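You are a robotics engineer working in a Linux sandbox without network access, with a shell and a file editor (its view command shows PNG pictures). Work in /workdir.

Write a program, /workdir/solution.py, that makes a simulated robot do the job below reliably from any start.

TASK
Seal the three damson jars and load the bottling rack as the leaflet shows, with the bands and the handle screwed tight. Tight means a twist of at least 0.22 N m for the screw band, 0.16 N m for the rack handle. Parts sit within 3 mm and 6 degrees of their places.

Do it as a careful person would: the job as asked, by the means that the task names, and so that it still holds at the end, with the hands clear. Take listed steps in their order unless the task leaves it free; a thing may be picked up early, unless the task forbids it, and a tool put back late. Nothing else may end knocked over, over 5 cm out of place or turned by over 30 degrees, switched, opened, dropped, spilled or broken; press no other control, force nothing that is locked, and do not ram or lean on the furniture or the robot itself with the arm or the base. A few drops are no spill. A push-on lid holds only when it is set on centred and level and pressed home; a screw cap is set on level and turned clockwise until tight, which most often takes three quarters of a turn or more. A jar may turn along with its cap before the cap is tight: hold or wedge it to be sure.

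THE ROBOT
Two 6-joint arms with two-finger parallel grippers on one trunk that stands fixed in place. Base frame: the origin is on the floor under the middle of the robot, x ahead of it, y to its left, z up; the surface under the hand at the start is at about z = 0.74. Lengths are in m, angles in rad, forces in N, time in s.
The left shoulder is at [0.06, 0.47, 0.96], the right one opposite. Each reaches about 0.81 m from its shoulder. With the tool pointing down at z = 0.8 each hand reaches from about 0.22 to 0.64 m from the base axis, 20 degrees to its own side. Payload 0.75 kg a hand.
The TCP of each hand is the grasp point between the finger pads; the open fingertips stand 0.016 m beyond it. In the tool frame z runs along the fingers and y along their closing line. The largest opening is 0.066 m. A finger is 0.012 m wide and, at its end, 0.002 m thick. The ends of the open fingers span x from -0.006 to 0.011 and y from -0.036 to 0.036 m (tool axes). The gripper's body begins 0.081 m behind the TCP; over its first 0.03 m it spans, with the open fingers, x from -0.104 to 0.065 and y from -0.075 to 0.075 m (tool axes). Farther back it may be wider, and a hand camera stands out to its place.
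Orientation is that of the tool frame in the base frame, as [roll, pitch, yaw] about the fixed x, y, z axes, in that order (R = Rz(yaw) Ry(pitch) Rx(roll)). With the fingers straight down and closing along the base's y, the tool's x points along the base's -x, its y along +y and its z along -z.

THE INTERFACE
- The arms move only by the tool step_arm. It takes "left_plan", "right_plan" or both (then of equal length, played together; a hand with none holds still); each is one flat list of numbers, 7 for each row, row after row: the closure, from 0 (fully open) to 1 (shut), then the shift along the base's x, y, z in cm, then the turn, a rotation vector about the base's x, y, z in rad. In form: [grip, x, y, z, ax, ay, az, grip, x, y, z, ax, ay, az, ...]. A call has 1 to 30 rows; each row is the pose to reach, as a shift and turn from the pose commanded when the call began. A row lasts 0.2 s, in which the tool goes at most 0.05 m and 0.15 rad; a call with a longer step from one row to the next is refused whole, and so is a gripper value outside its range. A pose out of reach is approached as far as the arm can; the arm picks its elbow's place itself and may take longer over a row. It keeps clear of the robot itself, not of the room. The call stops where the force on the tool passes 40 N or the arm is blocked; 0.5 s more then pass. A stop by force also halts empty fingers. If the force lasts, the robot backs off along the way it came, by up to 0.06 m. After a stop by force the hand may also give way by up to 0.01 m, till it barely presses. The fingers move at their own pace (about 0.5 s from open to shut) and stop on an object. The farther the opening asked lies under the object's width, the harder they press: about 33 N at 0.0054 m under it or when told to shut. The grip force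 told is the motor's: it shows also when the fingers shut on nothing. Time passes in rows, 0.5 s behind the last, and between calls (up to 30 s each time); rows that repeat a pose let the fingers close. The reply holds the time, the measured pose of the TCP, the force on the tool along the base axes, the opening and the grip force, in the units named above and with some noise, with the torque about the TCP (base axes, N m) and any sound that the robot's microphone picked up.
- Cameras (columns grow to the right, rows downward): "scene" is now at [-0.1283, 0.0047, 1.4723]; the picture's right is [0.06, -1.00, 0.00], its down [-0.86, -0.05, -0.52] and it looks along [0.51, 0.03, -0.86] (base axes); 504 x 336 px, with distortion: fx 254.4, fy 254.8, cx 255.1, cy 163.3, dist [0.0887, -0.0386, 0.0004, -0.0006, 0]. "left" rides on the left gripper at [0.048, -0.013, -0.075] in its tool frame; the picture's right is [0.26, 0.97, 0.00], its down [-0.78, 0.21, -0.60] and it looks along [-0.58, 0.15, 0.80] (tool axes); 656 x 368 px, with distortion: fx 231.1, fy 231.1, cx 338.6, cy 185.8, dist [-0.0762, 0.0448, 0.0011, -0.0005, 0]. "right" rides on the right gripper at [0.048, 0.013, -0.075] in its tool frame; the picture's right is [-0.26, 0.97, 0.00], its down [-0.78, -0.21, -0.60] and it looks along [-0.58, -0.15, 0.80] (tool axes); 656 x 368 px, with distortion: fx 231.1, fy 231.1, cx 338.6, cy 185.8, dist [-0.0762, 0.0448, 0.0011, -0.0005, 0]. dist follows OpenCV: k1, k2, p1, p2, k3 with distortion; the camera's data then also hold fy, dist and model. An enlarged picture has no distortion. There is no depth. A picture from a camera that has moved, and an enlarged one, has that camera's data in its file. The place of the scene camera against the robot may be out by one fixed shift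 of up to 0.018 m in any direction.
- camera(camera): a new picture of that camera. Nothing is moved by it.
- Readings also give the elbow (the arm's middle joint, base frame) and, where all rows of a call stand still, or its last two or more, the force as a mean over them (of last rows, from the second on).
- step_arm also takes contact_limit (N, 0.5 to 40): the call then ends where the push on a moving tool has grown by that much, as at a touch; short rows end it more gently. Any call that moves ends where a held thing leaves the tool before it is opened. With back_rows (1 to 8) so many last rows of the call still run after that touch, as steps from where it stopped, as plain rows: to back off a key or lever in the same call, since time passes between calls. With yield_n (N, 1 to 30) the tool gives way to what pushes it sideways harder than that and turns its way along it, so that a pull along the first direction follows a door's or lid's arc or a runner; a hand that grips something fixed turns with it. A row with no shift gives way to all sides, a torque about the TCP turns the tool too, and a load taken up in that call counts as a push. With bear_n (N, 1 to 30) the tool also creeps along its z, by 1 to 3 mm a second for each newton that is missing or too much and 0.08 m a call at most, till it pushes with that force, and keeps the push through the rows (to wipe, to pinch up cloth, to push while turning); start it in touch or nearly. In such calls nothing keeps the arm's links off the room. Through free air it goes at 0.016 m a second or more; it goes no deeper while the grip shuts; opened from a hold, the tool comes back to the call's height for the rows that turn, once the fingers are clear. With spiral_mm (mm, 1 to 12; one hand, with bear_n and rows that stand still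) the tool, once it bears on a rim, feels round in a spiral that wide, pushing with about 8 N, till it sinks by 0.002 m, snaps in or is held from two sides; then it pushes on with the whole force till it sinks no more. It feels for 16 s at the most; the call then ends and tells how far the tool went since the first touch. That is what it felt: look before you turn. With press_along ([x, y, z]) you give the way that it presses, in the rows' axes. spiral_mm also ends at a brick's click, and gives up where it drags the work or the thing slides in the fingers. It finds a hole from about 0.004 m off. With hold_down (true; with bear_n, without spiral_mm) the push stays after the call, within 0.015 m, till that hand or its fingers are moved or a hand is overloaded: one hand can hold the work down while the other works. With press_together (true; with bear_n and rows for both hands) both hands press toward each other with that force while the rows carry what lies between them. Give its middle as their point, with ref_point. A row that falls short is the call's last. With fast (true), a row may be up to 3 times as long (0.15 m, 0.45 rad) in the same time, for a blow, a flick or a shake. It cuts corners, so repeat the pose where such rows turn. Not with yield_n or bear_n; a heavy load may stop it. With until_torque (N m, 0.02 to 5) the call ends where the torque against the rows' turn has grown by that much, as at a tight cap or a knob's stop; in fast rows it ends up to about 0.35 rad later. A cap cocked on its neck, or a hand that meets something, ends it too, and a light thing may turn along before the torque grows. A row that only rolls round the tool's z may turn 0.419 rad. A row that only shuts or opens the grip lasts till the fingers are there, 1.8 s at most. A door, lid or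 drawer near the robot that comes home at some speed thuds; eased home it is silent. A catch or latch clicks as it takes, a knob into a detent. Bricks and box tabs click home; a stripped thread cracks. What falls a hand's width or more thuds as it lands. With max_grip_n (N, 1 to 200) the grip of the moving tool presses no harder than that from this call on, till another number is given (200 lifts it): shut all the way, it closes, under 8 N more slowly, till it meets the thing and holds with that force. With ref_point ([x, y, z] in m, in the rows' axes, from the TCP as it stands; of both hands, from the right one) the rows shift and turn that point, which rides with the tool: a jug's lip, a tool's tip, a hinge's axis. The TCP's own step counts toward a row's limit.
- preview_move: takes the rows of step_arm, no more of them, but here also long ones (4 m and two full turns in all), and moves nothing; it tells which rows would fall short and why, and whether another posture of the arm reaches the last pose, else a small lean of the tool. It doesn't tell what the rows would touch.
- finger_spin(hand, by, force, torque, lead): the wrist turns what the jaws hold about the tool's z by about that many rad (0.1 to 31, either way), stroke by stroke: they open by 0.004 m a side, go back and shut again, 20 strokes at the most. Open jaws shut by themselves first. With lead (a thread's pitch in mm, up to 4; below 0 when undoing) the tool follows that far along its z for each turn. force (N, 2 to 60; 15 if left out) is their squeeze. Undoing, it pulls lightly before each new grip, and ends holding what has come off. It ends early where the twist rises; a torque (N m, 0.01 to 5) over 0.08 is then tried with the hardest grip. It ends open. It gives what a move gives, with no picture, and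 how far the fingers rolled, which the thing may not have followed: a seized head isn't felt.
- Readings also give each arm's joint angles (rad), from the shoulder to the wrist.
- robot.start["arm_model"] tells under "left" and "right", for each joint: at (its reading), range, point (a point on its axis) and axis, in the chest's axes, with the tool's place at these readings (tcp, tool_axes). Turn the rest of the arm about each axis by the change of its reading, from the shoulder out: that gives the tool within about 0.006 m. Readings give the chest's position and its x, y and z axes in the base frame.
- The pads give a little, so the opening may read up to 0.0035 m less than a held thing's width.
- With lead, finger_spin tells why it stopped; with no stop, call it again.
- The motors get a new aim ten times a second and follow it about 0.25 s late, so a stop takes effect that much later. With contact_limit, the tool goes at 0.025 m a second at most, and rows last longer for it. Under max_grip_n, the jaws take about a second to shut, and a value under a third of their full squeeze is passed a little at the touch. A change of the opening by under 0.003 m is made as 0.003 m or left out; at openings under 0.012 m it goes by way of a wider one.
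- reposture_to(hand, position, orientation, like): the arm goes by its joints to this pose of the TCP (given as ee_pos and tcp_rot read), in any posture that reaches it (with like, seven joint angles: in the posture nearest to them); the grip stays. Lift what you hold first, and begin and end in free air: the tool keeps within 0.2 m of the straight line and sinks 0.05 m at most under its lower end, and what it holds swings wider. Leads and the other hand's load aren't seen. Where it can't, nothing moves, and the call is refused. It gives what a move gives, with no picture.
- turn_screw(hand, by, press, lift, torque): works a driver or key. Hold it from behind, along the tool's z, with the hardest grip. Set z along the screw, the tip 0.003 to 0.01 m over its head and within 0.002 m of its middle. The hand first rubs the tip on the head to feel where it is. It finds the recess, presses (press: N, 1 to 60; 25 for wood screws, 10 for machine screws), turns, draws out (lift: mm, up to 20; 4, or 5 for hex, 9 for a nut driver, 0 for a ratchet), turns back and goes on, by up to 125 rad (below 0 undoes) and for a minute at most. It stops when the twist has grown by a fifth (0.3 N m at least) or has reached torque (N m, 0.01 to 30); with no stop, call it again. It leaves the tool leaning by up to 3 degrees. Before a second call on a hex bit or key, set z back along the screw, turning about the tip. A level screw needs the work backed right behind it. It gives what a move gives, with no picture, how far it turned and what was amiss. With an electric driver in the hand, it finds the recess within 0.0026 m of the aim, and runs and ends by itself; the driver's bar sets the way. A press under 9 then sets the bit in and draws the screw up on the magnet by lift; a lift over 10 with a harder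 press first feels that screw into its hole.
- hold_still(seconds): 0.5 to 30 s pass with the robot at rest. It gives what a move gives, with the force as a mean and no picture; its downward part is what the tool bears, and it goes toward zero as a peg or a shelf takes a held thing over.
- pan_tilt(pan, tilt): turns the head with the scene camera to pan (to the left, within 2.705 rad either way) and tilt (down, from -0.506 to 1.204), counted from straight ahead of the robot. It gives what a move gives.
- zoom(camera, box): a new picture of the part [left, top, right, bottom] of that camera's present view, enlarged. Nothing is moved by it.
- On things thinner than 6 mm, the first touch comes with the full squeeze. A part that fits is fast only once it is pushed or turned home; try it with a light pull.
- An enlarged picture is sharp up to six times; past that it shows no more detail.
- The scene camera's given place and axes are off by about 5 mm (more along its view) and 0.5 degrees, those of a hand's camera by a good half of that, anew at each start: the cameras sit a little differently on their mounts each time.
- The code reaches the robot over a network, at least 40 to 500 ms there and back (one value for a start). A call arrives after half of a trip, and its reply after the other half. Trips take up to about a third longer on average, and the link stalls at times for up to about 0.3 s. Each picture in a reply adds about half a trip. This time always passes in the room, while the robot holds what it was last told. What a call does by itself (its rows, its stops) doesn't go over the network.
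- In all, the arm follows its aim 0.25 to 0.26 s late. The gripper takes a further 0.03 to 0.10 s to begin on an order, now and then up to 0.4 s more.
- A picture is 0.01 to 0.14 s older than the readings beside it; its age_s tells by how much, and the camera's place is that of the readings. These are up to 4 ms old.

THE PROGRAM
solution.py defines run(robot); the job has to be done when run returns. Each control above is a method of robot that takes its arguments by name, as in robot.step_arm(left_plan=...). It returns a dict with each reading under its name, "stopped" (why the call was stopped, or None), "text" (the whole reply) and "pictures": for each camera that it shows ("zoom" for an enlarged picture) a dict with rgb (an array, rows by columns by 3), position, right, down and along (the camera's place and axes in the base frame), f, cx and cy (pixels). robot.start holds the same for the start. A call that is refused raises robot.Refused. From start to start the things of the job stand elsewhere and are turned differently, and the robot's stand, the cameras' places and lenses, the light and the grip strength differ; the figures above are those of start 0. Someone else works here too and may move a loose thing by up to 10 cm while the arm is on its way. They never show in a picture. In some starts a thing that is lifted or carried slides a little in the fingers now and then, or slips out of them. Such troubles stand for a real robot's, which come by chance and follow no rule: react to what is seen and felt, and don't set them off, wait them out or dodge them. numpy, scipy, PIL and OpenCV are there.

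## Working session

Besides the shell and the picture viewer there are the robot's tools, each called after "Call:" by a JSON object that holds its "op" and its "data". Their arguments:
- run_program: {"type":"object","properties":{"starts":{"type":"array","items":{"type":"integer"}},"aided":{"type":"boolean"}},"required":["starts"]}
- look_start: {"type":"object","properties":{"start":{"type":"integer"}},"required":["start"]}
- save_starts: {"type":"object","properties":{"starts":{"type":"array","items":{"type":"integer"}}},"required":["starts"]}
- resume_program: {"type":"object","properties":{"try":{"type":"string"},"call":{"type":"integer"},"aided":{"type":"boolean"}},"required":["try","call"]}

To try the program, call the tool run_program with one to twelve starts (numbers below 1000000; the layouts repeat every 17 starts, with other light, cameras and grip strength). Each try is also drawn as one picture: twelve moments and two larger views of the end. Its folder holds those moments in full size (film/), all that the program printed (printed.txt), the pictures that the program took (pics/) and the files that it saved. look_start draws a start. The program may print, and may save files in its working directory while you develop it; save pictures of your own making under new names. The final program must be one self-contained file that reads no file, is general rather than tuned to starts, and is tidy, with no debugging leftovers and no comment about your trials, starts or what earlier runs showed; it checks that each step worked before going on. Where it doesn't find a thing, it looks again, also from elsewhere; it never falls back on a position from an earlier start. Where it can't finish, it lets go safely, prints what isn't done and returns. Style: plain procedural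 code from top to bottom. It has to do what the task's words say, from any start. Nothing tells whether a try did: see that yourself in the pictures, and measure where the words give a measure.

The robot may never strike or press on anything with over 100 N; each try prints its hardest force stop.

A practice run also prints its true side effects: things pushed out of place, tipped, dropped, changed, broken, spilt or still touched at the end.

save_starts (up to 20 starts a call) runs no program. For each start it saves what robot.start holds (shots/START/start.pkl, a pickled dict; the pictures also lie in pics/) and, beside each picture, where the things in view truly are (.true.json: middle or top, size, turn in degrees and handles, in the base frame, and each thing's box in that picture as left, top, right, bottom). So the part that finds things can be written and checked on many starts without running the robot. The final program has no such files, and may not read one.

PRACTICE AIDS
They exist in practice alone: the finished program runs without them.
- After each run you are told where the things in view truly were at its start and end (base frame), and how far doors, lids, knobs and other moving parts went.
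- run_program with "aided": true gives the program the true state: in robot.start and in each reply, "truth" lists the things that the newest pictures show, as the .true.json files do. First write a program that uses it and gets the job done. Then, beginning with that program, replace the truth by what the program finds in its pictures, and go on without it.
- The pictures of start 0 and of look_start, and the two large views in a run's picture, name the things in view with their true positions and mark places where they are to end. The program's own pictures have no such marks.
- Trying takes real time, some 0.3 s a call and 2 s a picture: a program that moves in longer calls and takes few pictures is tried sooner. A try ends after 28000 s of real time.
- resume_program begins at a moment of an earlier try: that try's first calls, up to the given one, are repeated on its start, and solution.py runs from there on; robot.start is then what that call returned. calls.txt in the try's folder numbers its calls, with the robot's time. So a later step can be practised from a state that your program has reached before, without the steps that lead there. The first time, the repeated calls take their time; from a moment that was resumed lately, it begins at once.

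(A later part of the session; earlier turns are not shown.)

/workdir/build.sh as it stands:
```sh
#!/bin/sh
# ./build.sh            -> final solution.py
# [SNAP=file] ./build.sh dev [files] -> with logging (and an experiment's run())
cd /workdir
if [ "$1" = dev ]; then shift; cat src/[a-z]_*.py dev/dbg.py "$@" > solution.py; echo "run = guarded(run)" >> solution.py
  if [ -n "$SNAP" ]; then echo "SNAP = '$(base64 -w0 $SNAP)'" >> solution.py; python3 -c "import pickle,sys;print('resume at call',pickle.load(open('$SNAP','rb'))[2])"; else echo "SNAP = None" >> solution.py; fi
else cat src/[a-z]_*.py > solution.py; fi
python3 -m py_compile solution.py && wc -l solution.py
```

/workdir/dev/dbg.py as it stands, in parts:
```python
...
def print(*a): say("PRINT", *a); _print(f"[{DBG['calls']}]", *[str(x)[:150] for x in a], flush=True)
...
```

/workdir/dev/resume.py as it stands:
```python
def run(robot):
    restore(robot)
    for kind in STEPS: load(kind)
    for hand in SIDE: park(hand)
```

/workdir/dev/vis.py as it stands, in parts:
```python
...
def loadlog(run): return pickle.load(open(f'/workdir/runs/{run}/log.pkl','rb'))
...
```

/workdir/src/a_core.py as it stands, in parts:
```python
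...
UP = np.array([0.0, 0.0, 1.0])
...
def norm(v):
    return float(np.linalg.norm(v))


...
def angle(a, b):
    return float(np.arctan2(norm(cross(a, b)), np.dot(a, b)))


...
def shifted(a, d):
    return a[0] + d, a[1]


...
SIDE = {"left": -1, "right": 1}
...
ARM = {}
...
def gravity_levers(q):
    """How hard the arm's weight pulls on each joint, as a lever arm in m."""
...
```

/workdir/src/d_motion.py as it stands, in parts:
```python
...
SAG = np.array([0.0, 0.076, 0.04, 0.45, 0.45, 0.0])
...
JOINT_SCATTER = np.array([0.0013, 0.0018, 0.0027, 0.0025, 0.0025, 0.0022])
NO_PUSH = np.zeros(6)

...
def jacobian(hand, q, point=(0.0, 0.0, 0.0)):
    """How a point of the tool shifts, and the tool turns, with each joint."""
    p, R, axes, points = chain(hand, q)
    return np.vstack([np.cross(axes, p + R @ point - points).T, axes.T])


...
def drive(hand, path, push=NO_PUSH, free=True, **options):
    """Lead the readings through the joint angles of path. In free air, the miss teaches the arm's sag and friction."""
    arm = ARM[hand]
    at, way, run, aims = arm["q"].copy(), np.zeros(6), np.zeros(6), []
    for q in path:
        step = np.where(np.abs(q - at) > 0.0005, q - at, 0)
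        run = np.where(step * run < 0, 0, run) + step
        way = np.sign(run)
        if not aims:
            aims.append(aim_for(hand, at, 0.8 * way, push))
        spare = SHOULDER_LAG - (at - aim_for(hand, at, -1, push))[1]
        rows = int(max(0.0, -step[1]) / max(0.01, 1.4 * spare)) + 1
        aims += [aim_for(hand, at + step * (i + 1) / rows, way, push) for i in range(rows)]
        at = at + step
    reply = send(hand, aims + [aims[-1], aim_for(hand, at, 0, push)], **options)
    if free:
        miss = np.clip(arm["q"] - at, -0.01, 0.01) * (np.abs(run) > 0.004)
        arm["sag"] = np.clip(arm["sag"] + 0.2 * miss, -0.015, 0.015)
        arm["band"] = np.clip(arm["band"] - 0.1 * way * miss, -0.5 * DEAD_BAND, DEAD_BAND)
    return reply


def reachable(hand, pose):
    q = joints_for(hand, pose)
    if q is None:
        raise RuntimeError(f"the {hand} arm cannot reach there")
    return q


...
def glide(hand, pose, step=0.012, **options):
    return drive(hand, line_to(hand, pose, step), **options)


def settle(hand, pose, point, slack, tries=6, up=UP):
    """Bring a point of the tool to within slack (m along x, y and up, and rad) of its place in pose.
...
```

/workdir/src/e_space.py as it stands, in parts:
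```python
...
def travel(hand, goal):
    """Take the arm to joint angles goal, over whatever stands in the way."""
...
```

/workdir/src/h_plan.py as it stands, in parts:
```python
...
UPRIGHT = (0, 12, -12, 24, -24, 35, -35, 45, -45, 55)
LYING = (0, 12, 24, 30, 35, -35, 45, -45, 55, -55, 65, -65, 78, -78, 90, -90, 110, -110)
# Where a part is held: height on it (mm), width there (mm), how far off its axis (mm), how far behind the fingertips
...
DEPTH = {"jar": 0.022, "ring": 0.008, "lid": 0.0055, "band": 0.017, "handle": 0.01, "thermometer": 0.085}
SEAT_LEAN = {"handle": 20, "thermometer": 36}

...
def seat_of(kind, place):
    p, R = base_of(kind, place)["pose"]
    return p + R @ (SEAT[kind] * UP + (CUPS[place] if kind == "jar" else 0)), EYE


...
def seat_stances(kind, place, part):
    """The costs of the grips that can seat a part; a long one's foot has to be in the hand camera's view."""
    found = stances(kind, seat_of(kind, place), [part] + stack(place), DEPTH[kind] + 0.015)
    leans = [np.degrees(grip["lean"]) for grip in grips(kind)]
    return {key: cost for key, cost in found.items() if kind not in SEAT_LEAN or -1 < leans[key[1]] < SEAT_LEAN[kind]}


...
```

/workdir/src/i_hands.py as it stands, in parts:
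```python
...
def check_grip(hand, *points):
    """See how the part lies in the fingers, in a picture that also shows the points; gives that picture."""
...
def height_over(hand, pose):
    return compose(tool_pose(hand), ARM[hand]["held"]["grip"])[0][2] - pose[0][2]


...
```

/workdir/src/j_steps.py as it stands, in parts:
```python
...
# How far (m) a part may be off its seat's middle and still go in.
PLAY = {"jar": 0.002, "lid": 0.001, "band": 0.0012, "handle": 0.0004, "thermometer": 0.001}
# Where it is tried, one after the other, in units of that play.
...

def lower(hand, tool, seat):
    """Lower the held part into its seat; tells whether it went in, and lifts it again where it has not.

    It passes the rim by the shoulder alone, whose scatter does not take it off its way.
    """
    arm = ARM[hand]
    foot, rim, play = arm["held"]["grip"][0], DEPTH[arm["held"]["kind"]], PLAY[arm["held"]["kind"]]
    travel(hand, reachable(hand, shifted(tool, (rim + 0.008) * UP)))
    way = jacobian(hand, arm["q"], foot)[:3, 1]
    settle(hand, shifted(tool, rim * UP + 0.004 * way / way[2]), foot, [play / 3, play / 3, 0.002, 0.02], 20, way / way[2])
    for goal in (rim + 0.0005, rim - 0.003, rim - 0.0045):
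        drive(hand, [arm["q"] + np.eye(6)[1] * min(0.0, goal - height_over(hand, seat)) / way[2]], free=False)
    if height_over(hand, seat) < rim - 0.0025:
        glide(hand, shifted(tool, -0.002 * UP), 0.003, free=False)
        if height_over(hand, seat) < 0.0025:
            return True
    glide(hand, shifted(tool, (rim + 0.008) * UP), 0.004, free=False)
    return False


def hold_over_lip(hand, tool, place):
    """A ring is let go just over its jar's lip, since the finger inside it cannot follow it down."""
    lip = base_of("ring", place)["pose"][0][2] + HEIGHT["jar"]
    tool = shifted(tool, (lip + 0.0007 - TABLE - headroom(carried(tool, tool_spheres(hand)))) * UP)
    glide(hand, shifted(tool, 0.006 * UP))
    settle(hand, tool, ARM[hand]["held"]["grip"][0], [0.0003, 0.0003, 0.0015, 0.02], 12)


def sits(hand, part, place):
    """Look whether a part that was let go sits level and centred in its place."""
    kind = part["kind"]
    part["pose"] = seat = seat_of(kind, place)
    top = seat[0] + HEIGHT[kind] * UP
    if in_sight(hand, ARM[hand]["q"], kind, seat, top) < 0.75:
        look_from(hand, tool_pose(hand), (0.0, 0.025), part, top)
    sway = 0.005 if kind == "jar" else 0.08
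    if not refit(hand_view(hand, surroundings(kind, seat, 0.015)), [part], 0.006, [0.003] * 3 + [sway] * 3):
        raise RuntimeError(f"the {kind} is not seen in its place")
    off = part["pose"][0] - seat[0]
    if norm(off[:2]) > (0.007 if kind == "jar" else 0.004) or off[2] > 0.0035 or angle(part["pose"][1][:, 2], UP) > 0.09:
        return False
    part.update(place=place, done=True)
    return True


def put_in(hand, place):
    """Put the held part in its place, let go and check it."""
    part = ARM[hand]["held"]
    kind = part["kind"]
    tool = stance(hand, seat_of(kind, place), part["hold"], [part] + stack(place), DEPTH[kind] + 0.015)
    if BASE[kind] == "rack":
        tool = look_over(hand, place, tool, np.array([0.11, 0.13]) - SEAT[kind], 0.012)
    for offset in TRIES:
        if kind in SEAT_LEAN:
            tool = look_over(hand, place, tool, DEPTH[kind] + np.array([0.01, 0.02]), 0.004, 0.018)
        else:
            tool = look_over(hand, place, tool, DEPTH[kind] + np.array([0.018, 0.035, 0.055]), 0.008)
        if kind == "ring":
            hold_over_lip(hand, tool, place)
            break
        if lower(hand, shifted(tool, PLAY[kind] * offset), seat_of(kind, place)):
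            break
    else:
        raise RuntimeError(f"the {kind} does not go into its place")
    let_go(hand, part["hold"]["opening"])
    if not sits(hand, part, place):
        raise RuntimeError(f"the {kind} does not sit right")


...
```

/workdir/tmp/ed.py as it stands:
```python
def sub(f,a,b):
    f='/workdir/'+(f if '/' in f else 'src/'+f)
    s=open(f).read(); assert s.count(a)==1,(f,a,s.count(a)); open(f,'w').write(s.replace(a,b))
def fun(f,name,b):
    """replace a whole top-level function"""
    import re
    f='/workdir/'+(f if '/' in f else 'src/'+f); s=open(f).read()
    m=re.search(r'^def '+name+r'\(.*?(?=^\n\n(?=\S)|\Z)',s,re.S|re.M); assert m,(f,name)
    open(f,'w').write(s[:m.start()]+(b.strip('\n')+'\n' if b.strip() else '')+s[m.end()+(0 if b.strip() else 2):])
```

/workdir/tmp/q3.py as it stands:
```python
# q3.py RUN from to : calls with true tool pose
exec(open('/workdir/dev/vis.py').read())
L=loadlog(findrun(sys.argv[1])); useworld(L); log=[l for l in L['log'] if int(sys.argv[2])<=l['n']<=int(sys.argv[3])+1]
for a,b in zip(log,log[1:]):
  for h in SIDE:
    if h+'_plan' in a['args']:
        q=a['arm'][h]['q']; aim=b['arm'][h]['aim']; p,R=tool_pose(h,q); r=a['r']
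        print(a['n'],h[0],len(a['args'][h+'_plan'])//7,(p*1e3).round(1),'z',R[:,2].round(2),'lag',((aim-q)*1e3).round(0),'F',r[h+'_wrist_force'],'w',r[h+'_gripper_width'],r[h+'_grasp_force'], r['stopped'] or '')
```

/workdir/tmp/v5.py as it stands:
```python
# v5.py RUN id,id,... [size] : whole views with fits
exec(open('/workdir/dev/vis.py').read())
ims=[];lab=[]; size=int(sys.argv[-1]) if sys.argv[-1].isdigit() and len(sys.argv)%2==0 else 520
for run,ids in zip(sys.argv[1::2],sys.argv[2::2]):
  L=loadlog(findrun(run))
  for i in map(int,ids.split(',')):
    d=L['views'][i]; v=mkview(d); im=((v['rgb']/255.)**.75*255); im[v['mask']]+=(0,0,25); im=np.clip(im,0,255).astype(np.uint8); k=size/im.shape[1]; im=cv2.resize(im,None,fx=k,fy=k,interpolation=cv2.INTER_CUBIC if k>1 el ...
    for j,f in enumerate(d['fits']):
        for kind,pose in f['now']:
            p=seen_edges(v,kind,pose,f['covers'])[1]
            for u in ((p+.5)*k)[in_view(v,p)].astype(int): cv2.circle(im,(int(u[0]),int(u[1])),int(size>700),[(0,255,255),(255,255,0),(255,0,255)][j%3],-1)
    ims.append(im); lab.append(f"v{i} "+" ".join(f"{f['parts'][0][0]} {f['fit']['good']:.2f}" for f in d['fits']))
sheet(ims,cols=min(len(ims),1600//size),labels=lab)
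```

```bash
cd /workdir && python3 - <<'E'
exec(open('/workdir/tmp/ed.py').read())
fun('j_steps.py','lower','''
def lower(hand, tool, seat):
    """Lower the held part into its seat; tells whether it has got down.

    It passes the rim by the shoulder alone, whose scatter does not take it off its way.
    """
    arm = ARM[hand]
    foot, rim, play = arm["held"]["grip"][0], DEPTH[arm["held"]["kind"]], PLAY[arm["held"]["kind"]]
    travel(hand, reachable(hand, shifted(tool, (rim + 0.008) * UP)))
    way = jacobian(hand, arm["q"], foot)[:3, 1]
    slack = [play / 3, play / 3, 0.002, 0.02]
    settle(hand, shifted(tool, rim * UP + 0.0045 * way / way[2]), foot, slack, 24, way / way[2])
    pushes = 0
    while pushes < 2:
        over = height_over(hand, seat) - rim
        if over < -0.0018:
            glide(hand, shifted(tool, -0.003 * UP), 0.003, free=False)
            return height_over(hand, seat) < 0.003
        pushes += 1 if over < 0.001 else 0.3
        drive(hand, [arm["q"] - np.eye(6)[1] * share * (over + 0.0035) / way[2] for share in (0.4, 0.7, 1)], free=False)
    return False


def in_place(part, place):
    kind = part["kind"]
    off = part["pose"][0] - seat_of(kind, place)[0]
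    return norm(off[:2]) < (0.007 if kind == "jar" else 0.004) and off[2] < 0.0035 and angle(part["pose"][1][:, 2], UP) < 0.1
''')
sub('j_steps.py','''    off = part["pose"][0] - seat[0]
    if norm(off[:2]) > (0.007 if kind == "jar" else 0.004) or off[2] > 0.0035 or angle(part["pose"][1][:, 2], UP) > 0.09:
        return False
    part.update(place=place, done=True)
    return True
''','''    if in_place(part, place):
        part.update(place=place, done=True)
    return in_place(part, place)
''')
sub('j_steps.py','''        if lower(hand, shifted(tool, PLAY[kind] * offset), seat_of(kind, place)):
            break
''','''        if lower(hand, shifted(tool, PLAY[kind] * offset), seat_of(kind, place)):
            if kind not in SEAT_LEAN or check_grip(hand) and in_place(part, place):
                break
        glide(hand, shifted(tool, (DEPTH[kind] + 0.008) * UP), 0.004, free=False)
''')
sub('j_steps.py','"handle": 0.0004,','"handle": 0.0006,')
sub('h_plan.py','return {key: cost for key, cost in found.items() if kind not in SEAT_LEAN or -1 < leans[key[1]] < SEAT_LEAN[kind]}','''return {key: cost * (3 if kind == "handle" else 1.5) for key, cost in found.items()
            if kind not in SEAT_LEAN or -1 < leans[key[1]] < SEAT_LEAN[kind]}''')
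sub('h_plan.py','SEAT_LEAN = {"handle": 20,','SEAT_LEAN = {"handle": 21,')
sub('h_plan.py','LYING = (0, 12, 24, 30,','LYING = (0, 10, 20, 30,')
E
SNAP=runs/030_start85/snap_839.pkl ./build.sh dev dev/resume.py
```

```text
resume at call 839
2259 solution.py
```

Call:
{"op": "resume_program", "data": {"try": "030_start85", "call": 839, "aided": true}}

```text
start 85: the program ran to its end; ended at 1634 s after 77 calls; force stops 1, the hardest at 44 N; side effects: rack handle is still touched; picture: runs/033_start85/film.png
truly, at the start (base frame, m): bottling rack middle [0.381, 0.033, 0.757], turned -87.0 degrees; damson jar middle [0.3, 0.225, 0.786], turned -71.0 degrees; rubber ring middle [0.44, -0.219, 0.759], turned -88.0 degrees; glass lid middle [0.327, -0.197, 0.745], turned 22.0 degrees; damson jar middle [0.549, -0.091, 0.786], turned -31.0 degrees; rubber ring middle [0.444, -0.304, 0.759], turned -88.0 degrees; glass lid middle [0.308, -0.326, 0.745], turned -114.0 degrees; damson jar middle [0.463, 0.206, 0.786], turned 41.0 degrees; rubber ring middle [0.446, -0.389, 0.759], turned -88.0 degrees; glass lid middle [0.637, -0.36, 0.745], turned 142.0 degrees; bottling thermometer middle [0.285, -0.191, 0.757], turned 74.0 degrees; screw band middle [0.449, 0.353, 0.751], turned -97.0 degrees; screw band middle [0.578, 0.274, 0.751], turned 77.0 degrees; screw band middle [0.578, 0.089, 0.751], turned -175.0 degrees; rack handle middle [0.362, -0.271, 0.756], turned 177.0 degrees; ring rest middle [0.443, -0.304, 0.749], turned -88.0 degrees
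truly, at the end (base frame, m): bottling rack middle [0.381, 0.034, 0.757], turned -88.0 degrees; damson jar middle [0.347, 0.09, 0.79], turned 106.0 degrees; glass lid middle [0.447, 0.037, 0.836], turned 103.0 degrees; damson jar middle [0.351, -0.024, 0.79], turned -140.0 degrees; glass lid middle [0.351, -0.023, 0.836], turned 1.0 degrees; damson jar middle [0.446, 0.038, 0.79], turned -163.0 degrees; glass lid middle [0.347, 0.09, 0.836], turned -14.0 degrees; bottling thermometer middle [0.473, -0.122, 0.753], turned -93.0 degrees; screw band middle [0.347, 0.09, 0.831], turned -46.0 degrees; screw band middle [0.351, -0.024, 0.831], turned 154.0 degrees; screw band middle [0.446, 0.038, 0.831], turned -131.0 degrees; rack handle middle [0.367, -0.224, 0.767], turned 95.0 degrees; ring rest middle [0.444, -0.303, 0.749], turned -88.0 degrees; peg block middle [0.535, -0.25, 0.775], turned -90.0 degrees
[843] Trying again: the handle is not where it was.
[881] Trying again: the jaws have missed the handle.
[916] CRASH RuntimeError('the jaws have missed the handle') ['run:2256', 'load:2103', 'take:1769', 'g:2233', 'grasp:1752']
[916] done jjjBBBlllrrr t 1633.7 real 293 cpu 29 pictures 9
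```

```bash
cd /workdir && cut -c1-190 runs/033_start85/debug.txt | head -120
```

```text
[839] snap 839
[839] PLAN handle [388, 237, 807] tilt 0 left lean 10 w 0.034 -> 3
[843]   fit v0 handle good 0.00 n 209 motion [ 0.1  4.5 -0.2 -3.2 -5.7  0.1] at [388.4 242.  807. ]
[843] PRINT Trying again: the handle is not where it was.
[844] SURVEY
[864]   fit v1 rack good 0.76 n 451 motion [-0.1 -0.3 -1.1 -1.4  1.7 -0.7] at [378.7  32.5 758. ]
[864]   fit v1 thermometer good 0.61 n 91 motion [  0.8  -2.4  -0.1   3.2 -20.8  18.2] at [ 473.5 -124.1  752.4]
[864]   fit v1 handle good 0.00 n 149 motion [ 0.   0.6  0.  -0.2  0.   0. ] at [388.3 238.1 807.2]
[864]   cand v1 handle 0.72@[365, -237, 766] 0.41@[408, -276, 763]
[868]   inspect v2 handle True [0.75, 0.75, 0.76, 0.6, 0.76] handle [367, -237, 765] tilt 82 err [0.3, 0.5, 1.3] t81
[868] surveyed, missing {}
[868] snap 868
[868] PLAN handle [367, -237, 765] tilt 82 err [0.3, 0.5, 1.3] t81 right lean 55 w 0.034 -> (array([ 330., -240.,  740.]), array([0., 0., 1.]))
[871]   fit v4 handle good 0.73 n 224 motion [  1.7   0.7   0.5   0.3 -21.4   2.1] at [ 368.4 -236.4  765.9]
[873]   fit v5 handle good 0.69 n 268 motion [ 0.1  0.2  1.2  0.7 13.  -4. ] at [ 368.6 -236.2  767.1]
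[881] PRINT Trying again: the jaws have missed the handle.
[883] SURVEY
[903]   fit v6 rack good 0.77 n 451 motion [-0.1 -0.3 -1.1 -1.3  1.6 -0.8] at [378.7  32.5 758. ]
[903]   fit v6 thermometer good 0.56 n 91 motion [ 1.2 -2.4 -0.   2.8 -4.3 14.4] at [ 473.9 -124.1  752.4]
[903]   fit v6 handle good 0.64 n 173 motion [-4.   2.7 -0.  -6.1 11.  37.4] at [ 364.6 -233.5  767.1]
[903] surveyed, missing {}
[903] snap 903
[903] PLAN handle [369, -236, 767] tilt 81 err [2.2, -2.5, 3.1] t81 right lean 55 w 0.034 -> (array([ 330., -240.,  740.]), array([0., 0., 1.]))
[906]   fit v7 handle good 0.80 n 217 motion [  0.5   4.4  -1.4  -6.  -15.6  40.4] at [ 369.  -231.8  765.7]
[908]   fit v8 handle good 0.84 n 264 motion [ 0.1  0.2  1.5 -0.8  8.   0.6] at [ 369.2 -231.6  767.1]
[916] PRINT CRASH RuntimeError('the jaws have missed the handle') ['run:2256', 'load:2103', 'take:1769', 'g:2233', 'grasp:1752']
[916] snap end
[916] PRINT done jjjBBBlllrrr t 1633.7 real 293 cpu 29 pictures 9
```

```bash
cd /workdir && python3 tmp/v5.py 033_start85 2,5,8 520; python3 tmp/q3.py 033_start85 873 883 | cut -c1-200;  python3 tmp/q3.py 033_start85 908 916 | cut -c1-200; grep -i -n "stop\|force" runs/033_start85/calls.txt | tail -5 | cut -c1-250
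```

```text
874 r 4 [ 431.7 -224.8  827.9] z [-0.37  0.01 -0.93] lag [-29.  39.   3.  21.  18. -58.] F [-3.0, -1.7, -1.3] w 0.0495 0.1 
875 r 4 [ 432.  -225.8  827.4] z [-0.37  0.02 -0.93] lag [-28.  40.   3.  21.  18. -61.] F [-1.9, -1.4, 0.2] w 0.0495 0.1 
876 r 4 [ 431.7 -226.8  827. ] z [-0.37  0.02 -0.93] lag [-27.  40.   3.  19.  16. -62.] F [-1.5, -1.1, -0.9] w 0.0495 0.0 
877 r 12 [ 427.7 -227.8  805.1] z [-0.39  0.   -0.92] lag [-25.  38.  -4.  19.  26. -62.] F [-1.5, -1.2, -1.8] w 0.0495 0.0 
878 r 4 [ 427.4 -228.3  803.5] z [-0.39  0.01 -0.92] lag [-26.  38.  -1.  17.  21. -60.] F [0.5, 0.1, -1.6] w 0.0495 0.0 
879 r 4 [ 426.7 -229.5  801.5] z [-0.39  0.01 -0.92] lag [-27.  36.  -3.  20.  20. -61.] F [1.6, 0.9, -1.7] w 0.0495 0.1 
880 r 4 [ 426.2 -229.7  800.4] z [-0.39  0.02 -0.92] lag [-26.  34.  -1.  20.  19. -63.] F [3.8, 1.6, -0.4] w 0.0495 0.0 
881 r 5 [ 428.  -227.9  811.2] z [-0.38  0.03 -0.92] lag [-26.  58.  -1.  15.  14. -63.] F [0.0, -0.5, 7.0] w 0.0 25.6 
882 r 3 [ 428.  -228.3  811.3] z [-0.38  0.03 -0.92] lag [-26.  58.  -1.  18.  12. -63.] F [-2.6, -1.7, 0.0] w 0.012 0.0 
883 r 6 [ 433.9 -221.4  877.1] z [-0.33  0.03 -0.94] lag [-29.  27.  28.  31.   8. -69.] F [0.0, -0.4, -0.3] w 0.012 0.0 
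909 r 4 [ 429.9 -221.3  820.6] z [-0.39 -0.01 -0.92] lag [-28.  33.   4.  19.  18. -60.] F [2.9, 1.0, -1.1] w 0.0501 0.0 
910 r 4 [ 429.9 -221.2  819.7] z [-0.38 -0.01 -0.92] lag [-28.  31.   5.  19.  18. -57.] F [5.0, 2.2, -0.9] w 0.0501 0.1 
911 r 4 [ 429.9 -222.6  820.4] z [-0.39 -0.01 -0.92] lag [-25.  35.  -1.  19.  19. -53.] F [3.0, 1.8, -0.5] w 0.0501 0.0 
912 r 11 [ 425.2 -222.   802.3] z [-0.4  -0.01 -0.92] lag [-25.  39. -10.  14.  26. -59.] F [4.8, 2.5, -0.8] w 0.0501 0.0 
913 r 4 [ 425.5 -222.   799.1] z [-0.39 -0.01 -0.92] lag [-26.  33.  -6.  18.  26. -57.] F [4.3, 2.0, -1.4] w 0.0501 0.0 
914 r 4 [ 425.1 -222.4  800.6] z [-0.39 -0.02 -0.92] lag [-26.  36.  -8.  19.  24. -58.] F [-1.4, 0.3, -0.6] w 0.0501 0.0 
915 r 4 [ 426.6 -223.2  802.1] z [-0.39 -0.02 -0.92] lag [-24.  37.  -5.  21.  21. -55.] F [0.9, 0.5, -0.8] w 0.0501 0.0 
```

View /workdir/tmp/a.png

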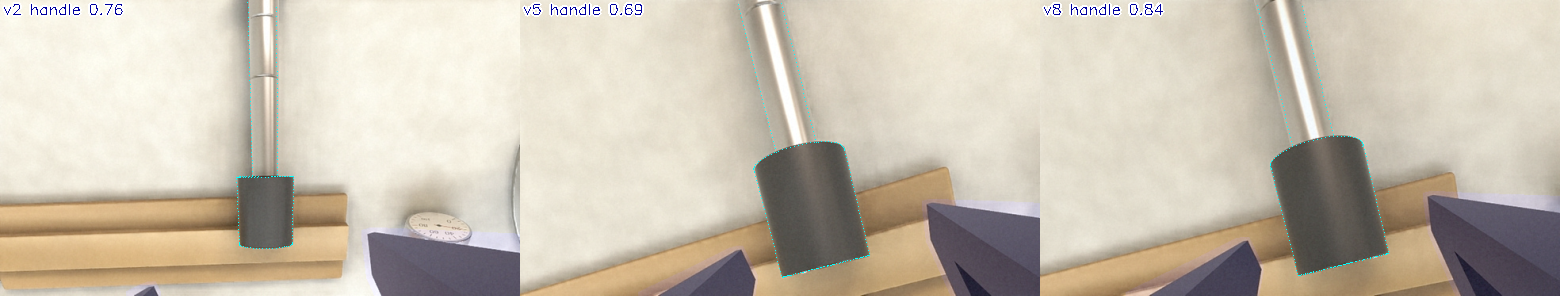

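```bash
cd /workdir && python3 - <<'E'
exec(open('/workdir/tmp/ed.py').read())
sub('d_motion.py','''    if free:
        miss''','''    if free and (np.abs(arm["q"] - at) > FAR_OFF).any():
        arm["lost"] = True
        raise RuntimeError(f"the {hand} arm has not got where it was sent")
    if free:
        miss''')
sub('d_motion.py','''NO_PUSH =''','''FAR_OFF = np.array([0.025, 0.04, 0.04, 0.05, 0.05, 0.05])
NO_PUSH =''')
E
cat > tmp/z3.py <<'E'
exec(open('/workdir/dev/vis.py').read())
for run in ('029_start85','029_start92','029_start95','030_start85'):
    L=loadlog(run); log=L['log']; D=[]
    for a,b in zip(log,log[1:]):
        for h in SIDE:
            if h+'_plan' in a['args'] and not a['r']['stopped']:
                q=a['arm'][h]['q']; D.append(np.r_[a['n'],(b['arm'][h]['aim']-q+SAG*gravity_levers(q)+b['arm'][h]['sag'])*1e3])
    D=np.array(D); print(run,np.percentile(np.abs(D[:,1:]),[50,95,99,100],axis=0).round().tolist(), D[np.abs(D[:,1:]).argmax(0),0])
E
python3 tmp/z3.py; SNAP=runs/029_start85/snap_677.pkl ./build.sh dev dev/resume.py
```

```text
029_start85 [[1.0, 2.0, 2.0, 1.0, 2.0, 2.0], [6.0, 21.0, 11.0, 8.0, 8.0, 9.0], [10.0, 24.0, 15.0, 13.0, 11.0, 29.0], [12.0, 27.0, 36.0, 17.0, 21.0, 42.0]] [456. 406. 460. 575. 460. 576.]
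029_start92 [[1.0, 5.0, 3.0, 2.0, 2.0, 2.0], [3.0, 13.0, 8.0, 6.0, 8.0, 6.0], [5.0, 20.0, 11.0, 8.0, 13.0, 10.0], [5.0, 25.0, 12.0, 10.0, 17.0, 11.0]] [199. 268. 122. 116. 182.  91.]
029_start95 [[1.0, 2.0, 2.0, 2.0, 2.0, 2.0], [4.0, 13.0, 10.0, 5.0, 8.0, 7.0], [6.0, 19.0, 17.0, 11.0, 10.0, 14.0], [7.0, 22.0, 19.0, 21.0, 17.0, 24.0]] [ 24.  47. 191.  24. 121.  24.]
030_start85 [[0.0, 2.0, 2.0, 1.0, 2.0, 2.0], [2.0, 8.0, 7.0, 5.0, 6.0, 6.0], [3.0, 22.0, 9.0, 7.0, 9.0, 9.0], [8.0, 24.0, 13.0, 7.0, 11.0, 10.0]] [796. 850. 678. 831. 859. 688.]
resume at call 677
2263 solution.py
```

Call:
{"op": "resume_program", "data": {"try": "029_start85", "call": 677, "aided": true}}

```text
start 85: the program ran to its end; ended at 1809 s after 318 calls; force stops 0; side effects: none; picture: runs/034_start85/film.png
truly, at the start (base frame, m): bottling rack middle [0.381, 0.033, 0.757], turned -87.0 degrees; damson jar middle [0.3, 0.225, 0.786], turned -71.0 degrees; rubber ring middle [0.44, -0.219, 0.759], turned -88.0 degrees; glass lid middle [0.327, -0.197, 0.745], turned 22.0 degrees; damson jar middle [0.549, -0.091, 0.786], turned -31.0 degrees; rubber ring middle [0.444, -0.304, 0.759], turned -88.0 degrees; glass lid middle [0.308, -0.326, 0.745], turned -114.0 degrees; damson jar middle [0.463, 0.206, 0.786], turned 41.0 degrees; rubber ring middle [0.446, -0.389, 0.759], turned -88.0 degrees; glass lid middle [0.637, -0.36, 0.745], turned 142.0 degrees; bottling thermometer middle [0.285, -0.191, 0.757], turned 74.0 degrees; screw band middle [0.449, 0.353, 0.751], turned -97.0 degrees; screw band middle [0.578, 0.274, 0.751], turned 77.0 degrees; screw band middle [0.578, 0.089, 0.751], turned -175.0 degrees; rack handle middle [0.362, -0.271, 0.756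], turned 177.0 degrees; ring rest middle [0.443, -0.304, 0.749], turned -88.0 degrees
truly, at the end (base frame, m): bottling rack middle [0.381, 0.034, 0.757], turned -88.0 degrees; damson jar middle [0.347, 0.089, 0.79], turned 106.0 degrees; glass lid middle [0.447, 0.037, 0.836], turned 103.0 degrees; damson jar middle [0.351, -0.024, 0.79], turned -140.0 degrees; glass lid middle [0.351, -0.023, 0.836], turned 1.0 degrees; damson jar middle [0.446, 0.037, 0.79], turned -163.0 degrees; glass lid middle [0.347, 0.089, 0.836], turned -14.0 degrees; bottling thermometer middle [0.794, -0.527, 0.753], turned -36.0 degrees; screw band middle [0.347, 0.089, 0.831], turned -45.0 degrees; screw band middle [0.351, -0.024, 0.831], turned 154.0 degrees; screw band middle [0.446, 0.037, 0.831], turned -131.0 degrees; rack handle middle [0.381, 0.034, 0.828], turned 68.0 degrees; peg block middle [0.534, -0.25, 0.775], turned -90.0 degrees; ring rest middle [0.443, -0.304, 0.749], turned -88.0 degrees
[966] Trying again: the handle is not where it was.
[968] Trying again: the right arm was stopped: stopped in row 15 (right hand): the held thing left the tool; the commanded pose is now the measured one.
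[995] CRASH RuntimeError('the thermometer cannot be reached') ['run:2260', 'load:2106', 'g:2237', 'next_move:1654', 'unblocking_move:1615']
[995] done jjjHBBBlllrrr t None real 1139 cpu 43 pictures 35
```

```bash
cd /workdir && cut -c1-190 runs/034_start85/debug.txt | head -120
```

```text
[677] snap 677
[677] PLAN handle [362, -272, 755] tilt 89 right lean 55 w 0.034 -> (array([ 330., -240.,  740.]), array([0., 0., 1.]))
[682]   fit v0 handle good 0.82 n 213 motion [  3.6  -1.3   1.5 -20.1   1.4  -7.9] at [ 365.8 -272.8  756.7]
[684]   fit v1 handle good 0.91 n 260 motion [  0.5   0.3   0.1 -11.7   0.8   5.4] at [ 366.2 -272.6  756.8]
[688] gripped handle [366, -273, 757] tilt 87 err [5.9, 1.1, 0.8] t88 width 0.0324 force 33.2 off [0.5 1.1 0.7] moved [-0.1 -0.4  0.1]
[692]   fit v2 handle good 0.73 n 173 motion [  2.6  -0.6  -1.  -12.5 -51.   -1.2] at [ 331.6 -240.2  857.9]
[698]   fit v3 handle good 0.86 n 262 motion [ -4.    1.9  -0.7 -11.7 -13.8  -0.3] at [ 324.9 -237.2  808.4]
[698] snap 698
[698] PLAN handle [325, -237, 808] tilt 1 err [4.5, 0.5, 0.4] t0 right lean 20 w 0.034 -> 3
[701]   fit v4 handle good 0.74 n 226 motion [-3.6 -0.4 -1.5  5.1  2.6  0.1] at [ 321.3 -237.5  806.9]
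[703]   fit v5 handle good 0.74 n 245 motion [  0.8   0.7   0.7 -10.3  -0.6  -0. ] at [ 322.1 -236.9  807.6]
[706] gripped handle [322, -237, 808] tilt 1 err [1.7, -0.2, -0.4] t0 width 0.0324 force 33.3 off [-0.4 -0.9  0.4] moved [-0.   0.5  0.6]
[709]   fit v6 handle good 0.74 n 187 motion [-0.1  0.5  0.8  5.   6.1  0.1] at [322.7  33.8 917.8]
[709]   fit v6 rack good 0.88 n 219 motion [-1.1  0.9  0.1  1.6 -1.8 -7.5] at [379.1  32.6 757.3]
[711]   fit v7 handle good 0.75 n 183 motion [ 0.1 -0.1  0.  -0.9 -1.9  0.1] at [394.3  17.4 851.6]
[711]   fit v7 rack good 0.89 n 230 motion [-0.1 -0.5  1.6  7.2  0.2 -2.1] at [379.   32.2 758.9]
[712]   fit v8 rack good 0.85 n 362 motion [ 0.1  0.2 -0.2 -0.  -0.  -1.7] at [379.1  32.4 758.7]
[723]   settled 1.2 [ 0.1 -0.2 -0.5]
[723]   over [ 0.8  1.  14. ]
[724]   over [ 0.5 -0.1 10.1]
[725]   over [ 1.6  0.7 12. ]
[726]   over [ 1.8  0.9 10.2]
[730]   fit v9 handle good 0.73 n 183 motion [-0.2 -0.2  0.  -4.4  4.7  0. ] at [394.   16.9 850. ]
[730]   fit v9 rack good 0.84 n 229 motion [-1.  -1.  -0.1  0.9  0.3  1.4] at [378.1  31.4 758.6]
[731]   fit v10 rack good 0.74 n 363 motion [ 0.2  0.8  0.   0.   0.  -4.1] at [378.3  32.2 758.6]
[756]   settled 1.9 [ 0.2 -0.2  0.5]
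[756]   over [ 0.9  0.9 15. ]
[757]   over [-0.1 -0.8  7.2]
[758]   over [ 0.5  1.5 -0.2]
[759]   fit v11 handle good 0.64 n 185 motion [ -0.1  -0.6  -0.  -10.5   5.1   0.2] at [379.   32.1 832.9]
[763]   fit v12 handle good 0.82 n 238 motion [  1.   -0.3  -1.  -10.6   3.3   0.3] at [379.3  31.9 832.2]
[763] SITS True handle [ 0.7 -1.  -1. ] tilt 0.6 handle:[381, 34, 831] y74 t0 
[763] snap 763
[763] STROKE left 0 330
[768]   fit v13 handle good 0.77 n 197 motion [-0.4  0.  -1.4  8.4  2.5  0.5] at [378.9  31.9 830.8]
[770]   fit v14 handle good 0.82 n 254 motion [-0.1  0.1  0.5  1.7 -0.  -0.1] at [378.8  32.  831.3]
[775] gripped handle [379, 32, 831] tilt 0 err [-0.6, -0.4, 0.3] t0 width 0.0333 force 13.6 off [-0.1 -0.5 -0.4] moved [0.7 0.9 0.4]
[776]   twist 0.00 roll lag -1 z 889.6 w 0.0333   handle:[381, 34, 831] y45 t0 rack:[381, 34, 757] y-88 t0
[777]   twist 0.05 roll lag -1 z 889.5 w 0.0333   handle:[381, 34, 831] y14 t0 rack:[381, 34, 757] y-88 t0
[778]   twist 0.06 roll lag -6 z 889.5 w 0.0333   handle:[381, 34, 831] y-15 t0 rack:[381, 34, 757] y-88 t0
[779]   twist 0.05 roll lag -1 z 889.2 w 0.0333   handle:[381, 34, 831] y-46 t0 rack:[381, 34, 757] y-88 t0
[780]   twist 0.03 roll lag -5 z 888.4 w 0.0333   handle:[381, 34, 831] y-76 t0 rack:[381, 34, 757] y-88 t0
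[781]   twist 0.02 roll lag -1 z 888.1 w 0.0333   handle:[381, 34, 831] y-107 t0 rack:[381, 34, 757] y-88 t0
[782]   twist 0.03 roll lag -3 z 888.1 w 0.0333   handle:[381, 34, 831] y-137 t0 rack:[381, 34, 757] y-88 t0
[783]   twist 0.08 roll lag -0 z 887.8 w 0.0333   handle:[381, 34, 831] y-167 t0 rack:[381, 34, 757] y-88 t0
[784]   twist 0.02 roll lag -0 z 887.6 w 0.0333   handle:[381, 34, 830] y163 t0 rack:[381, 34, 757] y-88 t0
[785]   twist 0.07 roll lag 3 z 887.3 w 0.0333   handle:[381, 34, 830] y133 t0 rack:[381, 34, 757] y-88 t0
[786]   twist 0.03 roll lag 3 z 887.1 w 0.0333   handle:[381, 34, 830] y102 t0 rack:[381, 34, 757] y-88 t0
[789] RAN 330 False
[789] snap 789
[789] STROKE left 0 330
[793]   fit v15 handle good 0.80 n 198 motion [-0.   0.1 -1.4  0.1  0.6  0.1] at [378.8  32.1 829.9]
[795]   fit v16 handle good 0.82 n 253 motion [ 0.1 -0.   0.3 -0.1 -0.4 -0.2] at [378.9  32.  830.2]
[801] gripped handle [379, 32, 830] tilt 0 err [-0.5, -0.3, 0.2] t0 width 0.033 force 12.7 off [-0.3  0.  -0.5] moved [1.  0.3 0.2]
[802]   twist 0.07 roll lag -1 z 888.3 w 0.033   handle:[381, 34, 830] y73 t0 rack:[381, 34, 757] y-88 t0
[803]   twist 0.03 roll lag 1 z 888.0 w 0.033   handle:[381, 34, 830] y42 t0 rack:[381, 34, 757] y-88 t0
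[804]   twist 0.06 roll lag 0 z 887.6 w 0.033   handle:[381, 34, 830] y12 t0 rack:[381, 34, 757] y-88 t0
[805]   twist 0.02 roll lag -2 z 887.5 w 0.033   handle:[381, 34, 830] y-18 t0 rack:[381, 34, 757] y-88 t0
[806]   twist -0.01 roll lag 1 z 887.2 w 0.0327   handle:[381, 34, 830] y-51 t0 rack:[381, 34, 757] y-88 t0
[807]   twist 0.06 roll lag -1 z 887.2 w 0.0327   handle:[381, 34, 830] y-81 t0 rack:[381, 34, 757] y-88 t0
[808]   twist 0.01 roll lag -3 z 887.1 w 0.0327   handle:[381, 34, 830] y-111 t0 rack:[381, 34, 757] y-88 t0
[809]   twist 0.05 roll lag -1 z 886.8 w 0.0327   handle:[381, 34, 829] y-141 t0 rack:[381, 34, 757] y-88 t0
[810]   twist 0.03 roll lag -0 z 886.5 w 0.0327   handle:[381, 34, 829] y-171 t0 rack:[381, 34, 757] y-88 t0
[811]   twist 0.03 roll lag 3 z 886.3 w 0.0327   handle:[381, 34, 829] y158 t0 rack:[381, 34, 757] y-88 t0
[812]   twist 0.05 roll lag -4 z 886.2 w 0.0327   handle:[381, 34, 829] y129 t0 rack:[381, 34, 757] y-88 t0
[815] RAN 330 False
[815] snap 815
[815] STROKE left 0 330
[819]   fit v17 handle good 0.84 n 167 motion [ 0.  -0.2 -1.6 -0.2 -0.2  0.4] at [378.9  31.8 828.6]
[821]   fit v18 handle good 0.81 n 229 motion [-0.   0.1  0.2 -0.1 -0.2 -0. ] at [378.9  31.9 828.8]
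[825] gripped handle [379, 32, 829] tilt 0 err [-0.5, -0.4, -0.2] t0 width 0.0327 force 12.8 off [0.3 0.7 0.8] moved [0.1 0.1 0.2]
[826]   twist 0.04 roll lag -0 z 888.1 w 0.0327   handle:[381, 34, 829] y99 t0 rack:[381, 34, 757] y-88 t0
[827]   twist 0.06 roll lag 4 z 888.0 w 0.0327   handle:[381, 34, 829] y68 t0 rack:[381, 34, 757] y-88 t0
[828]   twist 0.03 roll lag 0 z 887.5 w 0.0327   handle:[381, 34, 829] y38 t0 rack:[381, 34, 757] y-88 t0
[829]   twist 0.04 roll lag -2 z 887.5 w 0.0327   handle:[381, 34, 829] y8 t0 rack:[381, 34, 757] y-88 t0
[830]   twist 0.03 roll lag -1 z 887.1 w 0.0327   handle:[381, 34, 829] y-22 t0 rack:[381, 34, 757] y-88 t0
[831]   twist 0.05 roll lag 0 z 887.1 w 0.0327   handle:[381, 34, 828] y-52 t0 rack:[381, 34, 757] y-88 t0
[832]   twist 0.01 roll lag -1 z 887.0 w 0.0327   handle:[381, 34, 828] y-82 t0 rack:[381, 34, 757] y-88 t0
[833]   twist -0.01 roll lag 2 z 886.7 w 0.0327   handle:[381, 34, 828] y-112 t0 rack:[381, 34, 757] y-88 t0
[834]   twist 0.05 roll lag -2 z 886.4 w 0.0327   handle:[381, 34, 828] y-142 t0 rack:[381, 34, 757] y-88 t0
[835]   twist 0.04 roll lag 1 z 886.3 w 0.0327   handle:[381, 34, 828] y-172 t0 rack:[381, 34, 757] y-88 t0
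[836]   twist -0.03 roll lag 2 z 886.3 w 0.0327   handle:[381, 34, 828] y158 t0 rack:[381, 34, 757] y-88 t0
[839] RAN 330 False
[839] snap 839
[839] STROKE left 0 330
[843]   fit v19 handle good 0.85 n 172 motion [-0.2 -0.  -1.   0.6  1.2  0.1] at [378.7  31.8 827.7]
[845]   fit v20 handle good 0.83 n 224 motion [ 0.4 -0.   0.1 -0.5 -1.4  0.2] at [379.2  31.8 827.8]
[851] gripped handle [379, 32, 828] tilt 0 err [-0.2, -0.5, -0.2] t0 width 0.0327 force 13.2 off [ 0.8 -0.2 -0. ] moved [-0.   0.1  0.2]
[852]   twist 0.01 roll lag -1 z 886.5 w 0.0327   handle:[381, 34, 828] y128 t0 rack:[381, 34, 757] y-88 t0
[853]   twist 0.05 roll lag 1 z 886.3 w 0.0327   handle:[381, 34, 828] y98 t0 rack:[381, 34, 757] y-88 t0
[854]   twist 0.21 roll lag -12 z 886.1 w 0.0327   handle:[381, 34, 828] y70 t0 rack:[381, 34, 757] y-88 t0
[857] RAN 90 True
[857] snap 857
[857] STROKE left 0 330
[860]   fit v21 handle good 0.75 n 173 motion [-0.2 -0.1 -0.2 -3.8 -2.5  0.2] at [379.   31.7 827.6]
[862]   fit v22 handle good 0.78 n 218 motion [-0.2  0.3 -0.   1.8  3.  -0.3] at [378.8  32.  827.6]
[867] gripped handle [379, 32, 828] tilt 0 err [-0.5, -0.3, -0.4] t0 width 0.0327 force 32.9 off [-0.  -0.2  0.8] moved [-0.1  0.1  0.1]
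[868]   twist -0.05 roll lag 3 z 886.9 w 0.0327   handle:[381, 34, 828] y70 t0 rack:[381, 34, 757] y-88 t0
[869]   twist 0.05 roll lag -1 z 886.8 w 0.0327   handle:[381, 34, 828] y70 t0 rack:[381, 34, 757] y-88 t0
[870]   twist -0.04 roll lag 7 z 886.6 w 0.0327   handle:[381, 34, 828] y70 t0 rack:[381, 34, 757] y-88 t0
[871]   twist -0.08 roll lag 3 z 886.5 w 0.0324   handle:[381, 34, 828] y70 t0 rack:[381, 34, 757] y-88 t0
[872]   twist 0.10 roll lag -7 z 886.5 w 0.0324   handle:[381, 34, 828] y70 t0 rack:[381, 34, 757] y-88 t0
[873]   twist 0.18 roll lag -14 z 886.4 w 0.0324   handle:[381, 34, 828] y69 t0 rack:[381, 34, 757] y-88 t0
[874]   twist 0.28 roll lag -15 z 886.4 w 0.0324   handle:[381, 34, 828] y68 t0 rack:[381, 34, 757] y-88 t0
[875]   twist 0.31 roll lag -16 z 886.4 w 0.0324   handle:[381, 34, 828] y68 t0 rack:[381, 34, 757] y-88 t0
[876]   twist -0.09 roll lag 13 z 886.5 w 0.0324   handle:[381, 34, 828] y68 t0 rack:[381, 34, 757] y-88 t0
[879] TIGHT True
[879] snap 879
[879] PLAN thermometer [473, -122, 752] tilt 79 err [1.4, 1.9, -0.5] t78 right lean 35 w 0.042 -> 3
[884]   fit v23 thermometer good 0.71 n 188 motion [ 0.8  0.8  2.2 -0.1 -7.  -0.7] at [ 473.6 -120.9  754.6]
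[886]   fit v24 thermometer good 0.66 n 231 motion [ 0.2  0.6  0.6  2.1 10.   5.6] at [ 473.8 -120.4  755.2]
[890] gripped thermometer [474, -120, 755] tilt 78 err [2.4, 4.3, 2.2] t78 width 0.0405 force 18.9 off [-0.2 -0.3  0.7] moved [-0.2 -0.1 -0.1]
[894]   fit v25 thermometer good 0.77 n 178 motion [  2.8   3.5  -7.8  32.4 -29.7   0.1] at [374.9  14.5 945.2]
[894]   fit v25 handle good 0.84 n 62 motion [-0.5  0.7 -3.2 -2.1  5.9 -0. ] at [378.4  32.7 824.4]
[895]   fit v26 handle good 0.74 n 176 motion [ 0.1 -0.1  0.2 -0.  -0.1  0. ] at [378.5  32.6 824.6]
[920]   settled 3.1 [1.  0.5 1.6]
[920]   over [ 1.3  0.8 91.1]
[921]   over [ 2.1  2.  88. ]
[922]   over [ 3.   3.4 88. ]
[923]   over [ 3.9  4.7 88.1]
```

```bash
cd /workdir; cut -c1-190 runs/034_start85/debug.txt | tail -n +121; python3 tmp/v5.py 034_start85 24,25,26,27,28,29 520
```

```text
[924]   over [ 4.7  6.2 88. ]
[925]   over [ 5.3  7.4 88. ]
[926]   over [ 6.6  9.3 87.8]
[930]   fit v27 thermometer good 0.74 n 200 motion [ -2.1  -3.7  -1.9 -84.   46.4   0.3] at [370.2   7.5 946.7]
[930]   fit v27 handle good 0.85 n 73 motion [ 0.3  0.4 -0.5  0.   1.7 -0.2] at [378.7  33.  824. ]
[931]   fit v28 handle good 0.75 n 197 motion [-0.2  0.   0.3  0.   0.1 -0. ] at [378.6  33.  824.4]
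[939]   settled 0.8 [0.3 0.1 0.7]
[939]   over [ 0.5  0.5 90.2]
[940]   over [ 1.1  0.7 87.6]
[941]   over [ 2.   1.9 87.7]
[942]   over [ 2.9  3.  87.7]
[943]   over [ 4.2  4.9 87.7]
[944]   over [ 4.9  6.6 87.5]
[945]   over [ 6.1  8.  87.6]
[949]   fit v29 thermometer good 0.81 n 214 motion [ -1.   -2.2   0.3 -48.9  24.6   0.2] at [369.4   9.4 949.3]
[949]   fit v29 handle good 0.83 n 48 motion [-0.3 -0.8 -0.6 -5.  -1.4  1.9] at [378.3  32.2 823.8]
[950]   fit v30 handle good 0.81 n 119 motion [ 0.5  0.4  0.1 -0.1  0.1  0. ] at [378.8  32.6 823.9]
[956]   settled 1.1 [ 0.2  0.1 -0.7]
[956]   over [ 1.5  0.5 88.8]
[957]   over [ 2.5  1.2 88. ]
[958]   over [ 3.  2. 88.]
[959]   over [ 3.7  2.5 88.1]
[960]   over [ 4.4  2.9 88.1]
[961]   over [ 5.1  3.6 88.1]
[962]   over [ 6.2  5.2 88.1]
[966]   fit v31 thermometer good 0.84 n 220 motion [  0.1  -0.4  -0.  -18.6   3.7   0.3] at [379.2  31.1 959.5]
[966]   fit v31 handle good 0.00 n 0 motion [ 3.3 -1.5  0.1  0.   0.   0. ] at [382.1  31.2 824. ]
[966] PRINT Trying again: the handle is not where it was.
[967] SURVEY
[968] STOPPED step_arm stopped in row 15 (right hand): the held thing left the tool; the commanded pose is now the measured one
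[968] REPLY heard thud, thud
[968] PRINT Trying again: the right arm was stopped: stopped in row 15 (right hand): the held thing left the tool; the commanded pose is now the measured one.
[970] SURVEY
[990]   fit v32 rack good 0.78 n 419 motion [ 0.4 -0.1 -0.8 -1.3  1.3  3.1] at [378.7  32.1 757.8]
[990]   cand v32 thermometer 0.62@[777, -512, 764] 0.56@[796, -521, 749]
[995]   inspect v33 thermometer True [0.38, 0.63, 0.62, 0.58, 0.66] thermometer [792, -528, 755] tilt 77 err [-0.2, 0.3, 2.3] t78
[995] surveyed, missing {}
[995] snap 995
[995] PRINT CRASH RuntimeError('the thermometer cannot be reached') ['run:2260', 'load:2106', 'g:2237', 'next_move:1654', 'unblocking_move:1615']
[995] snap end
[995] PRINT done jjjHBBBlllrrr t None real 1139 cpu 43 pictures 35
```

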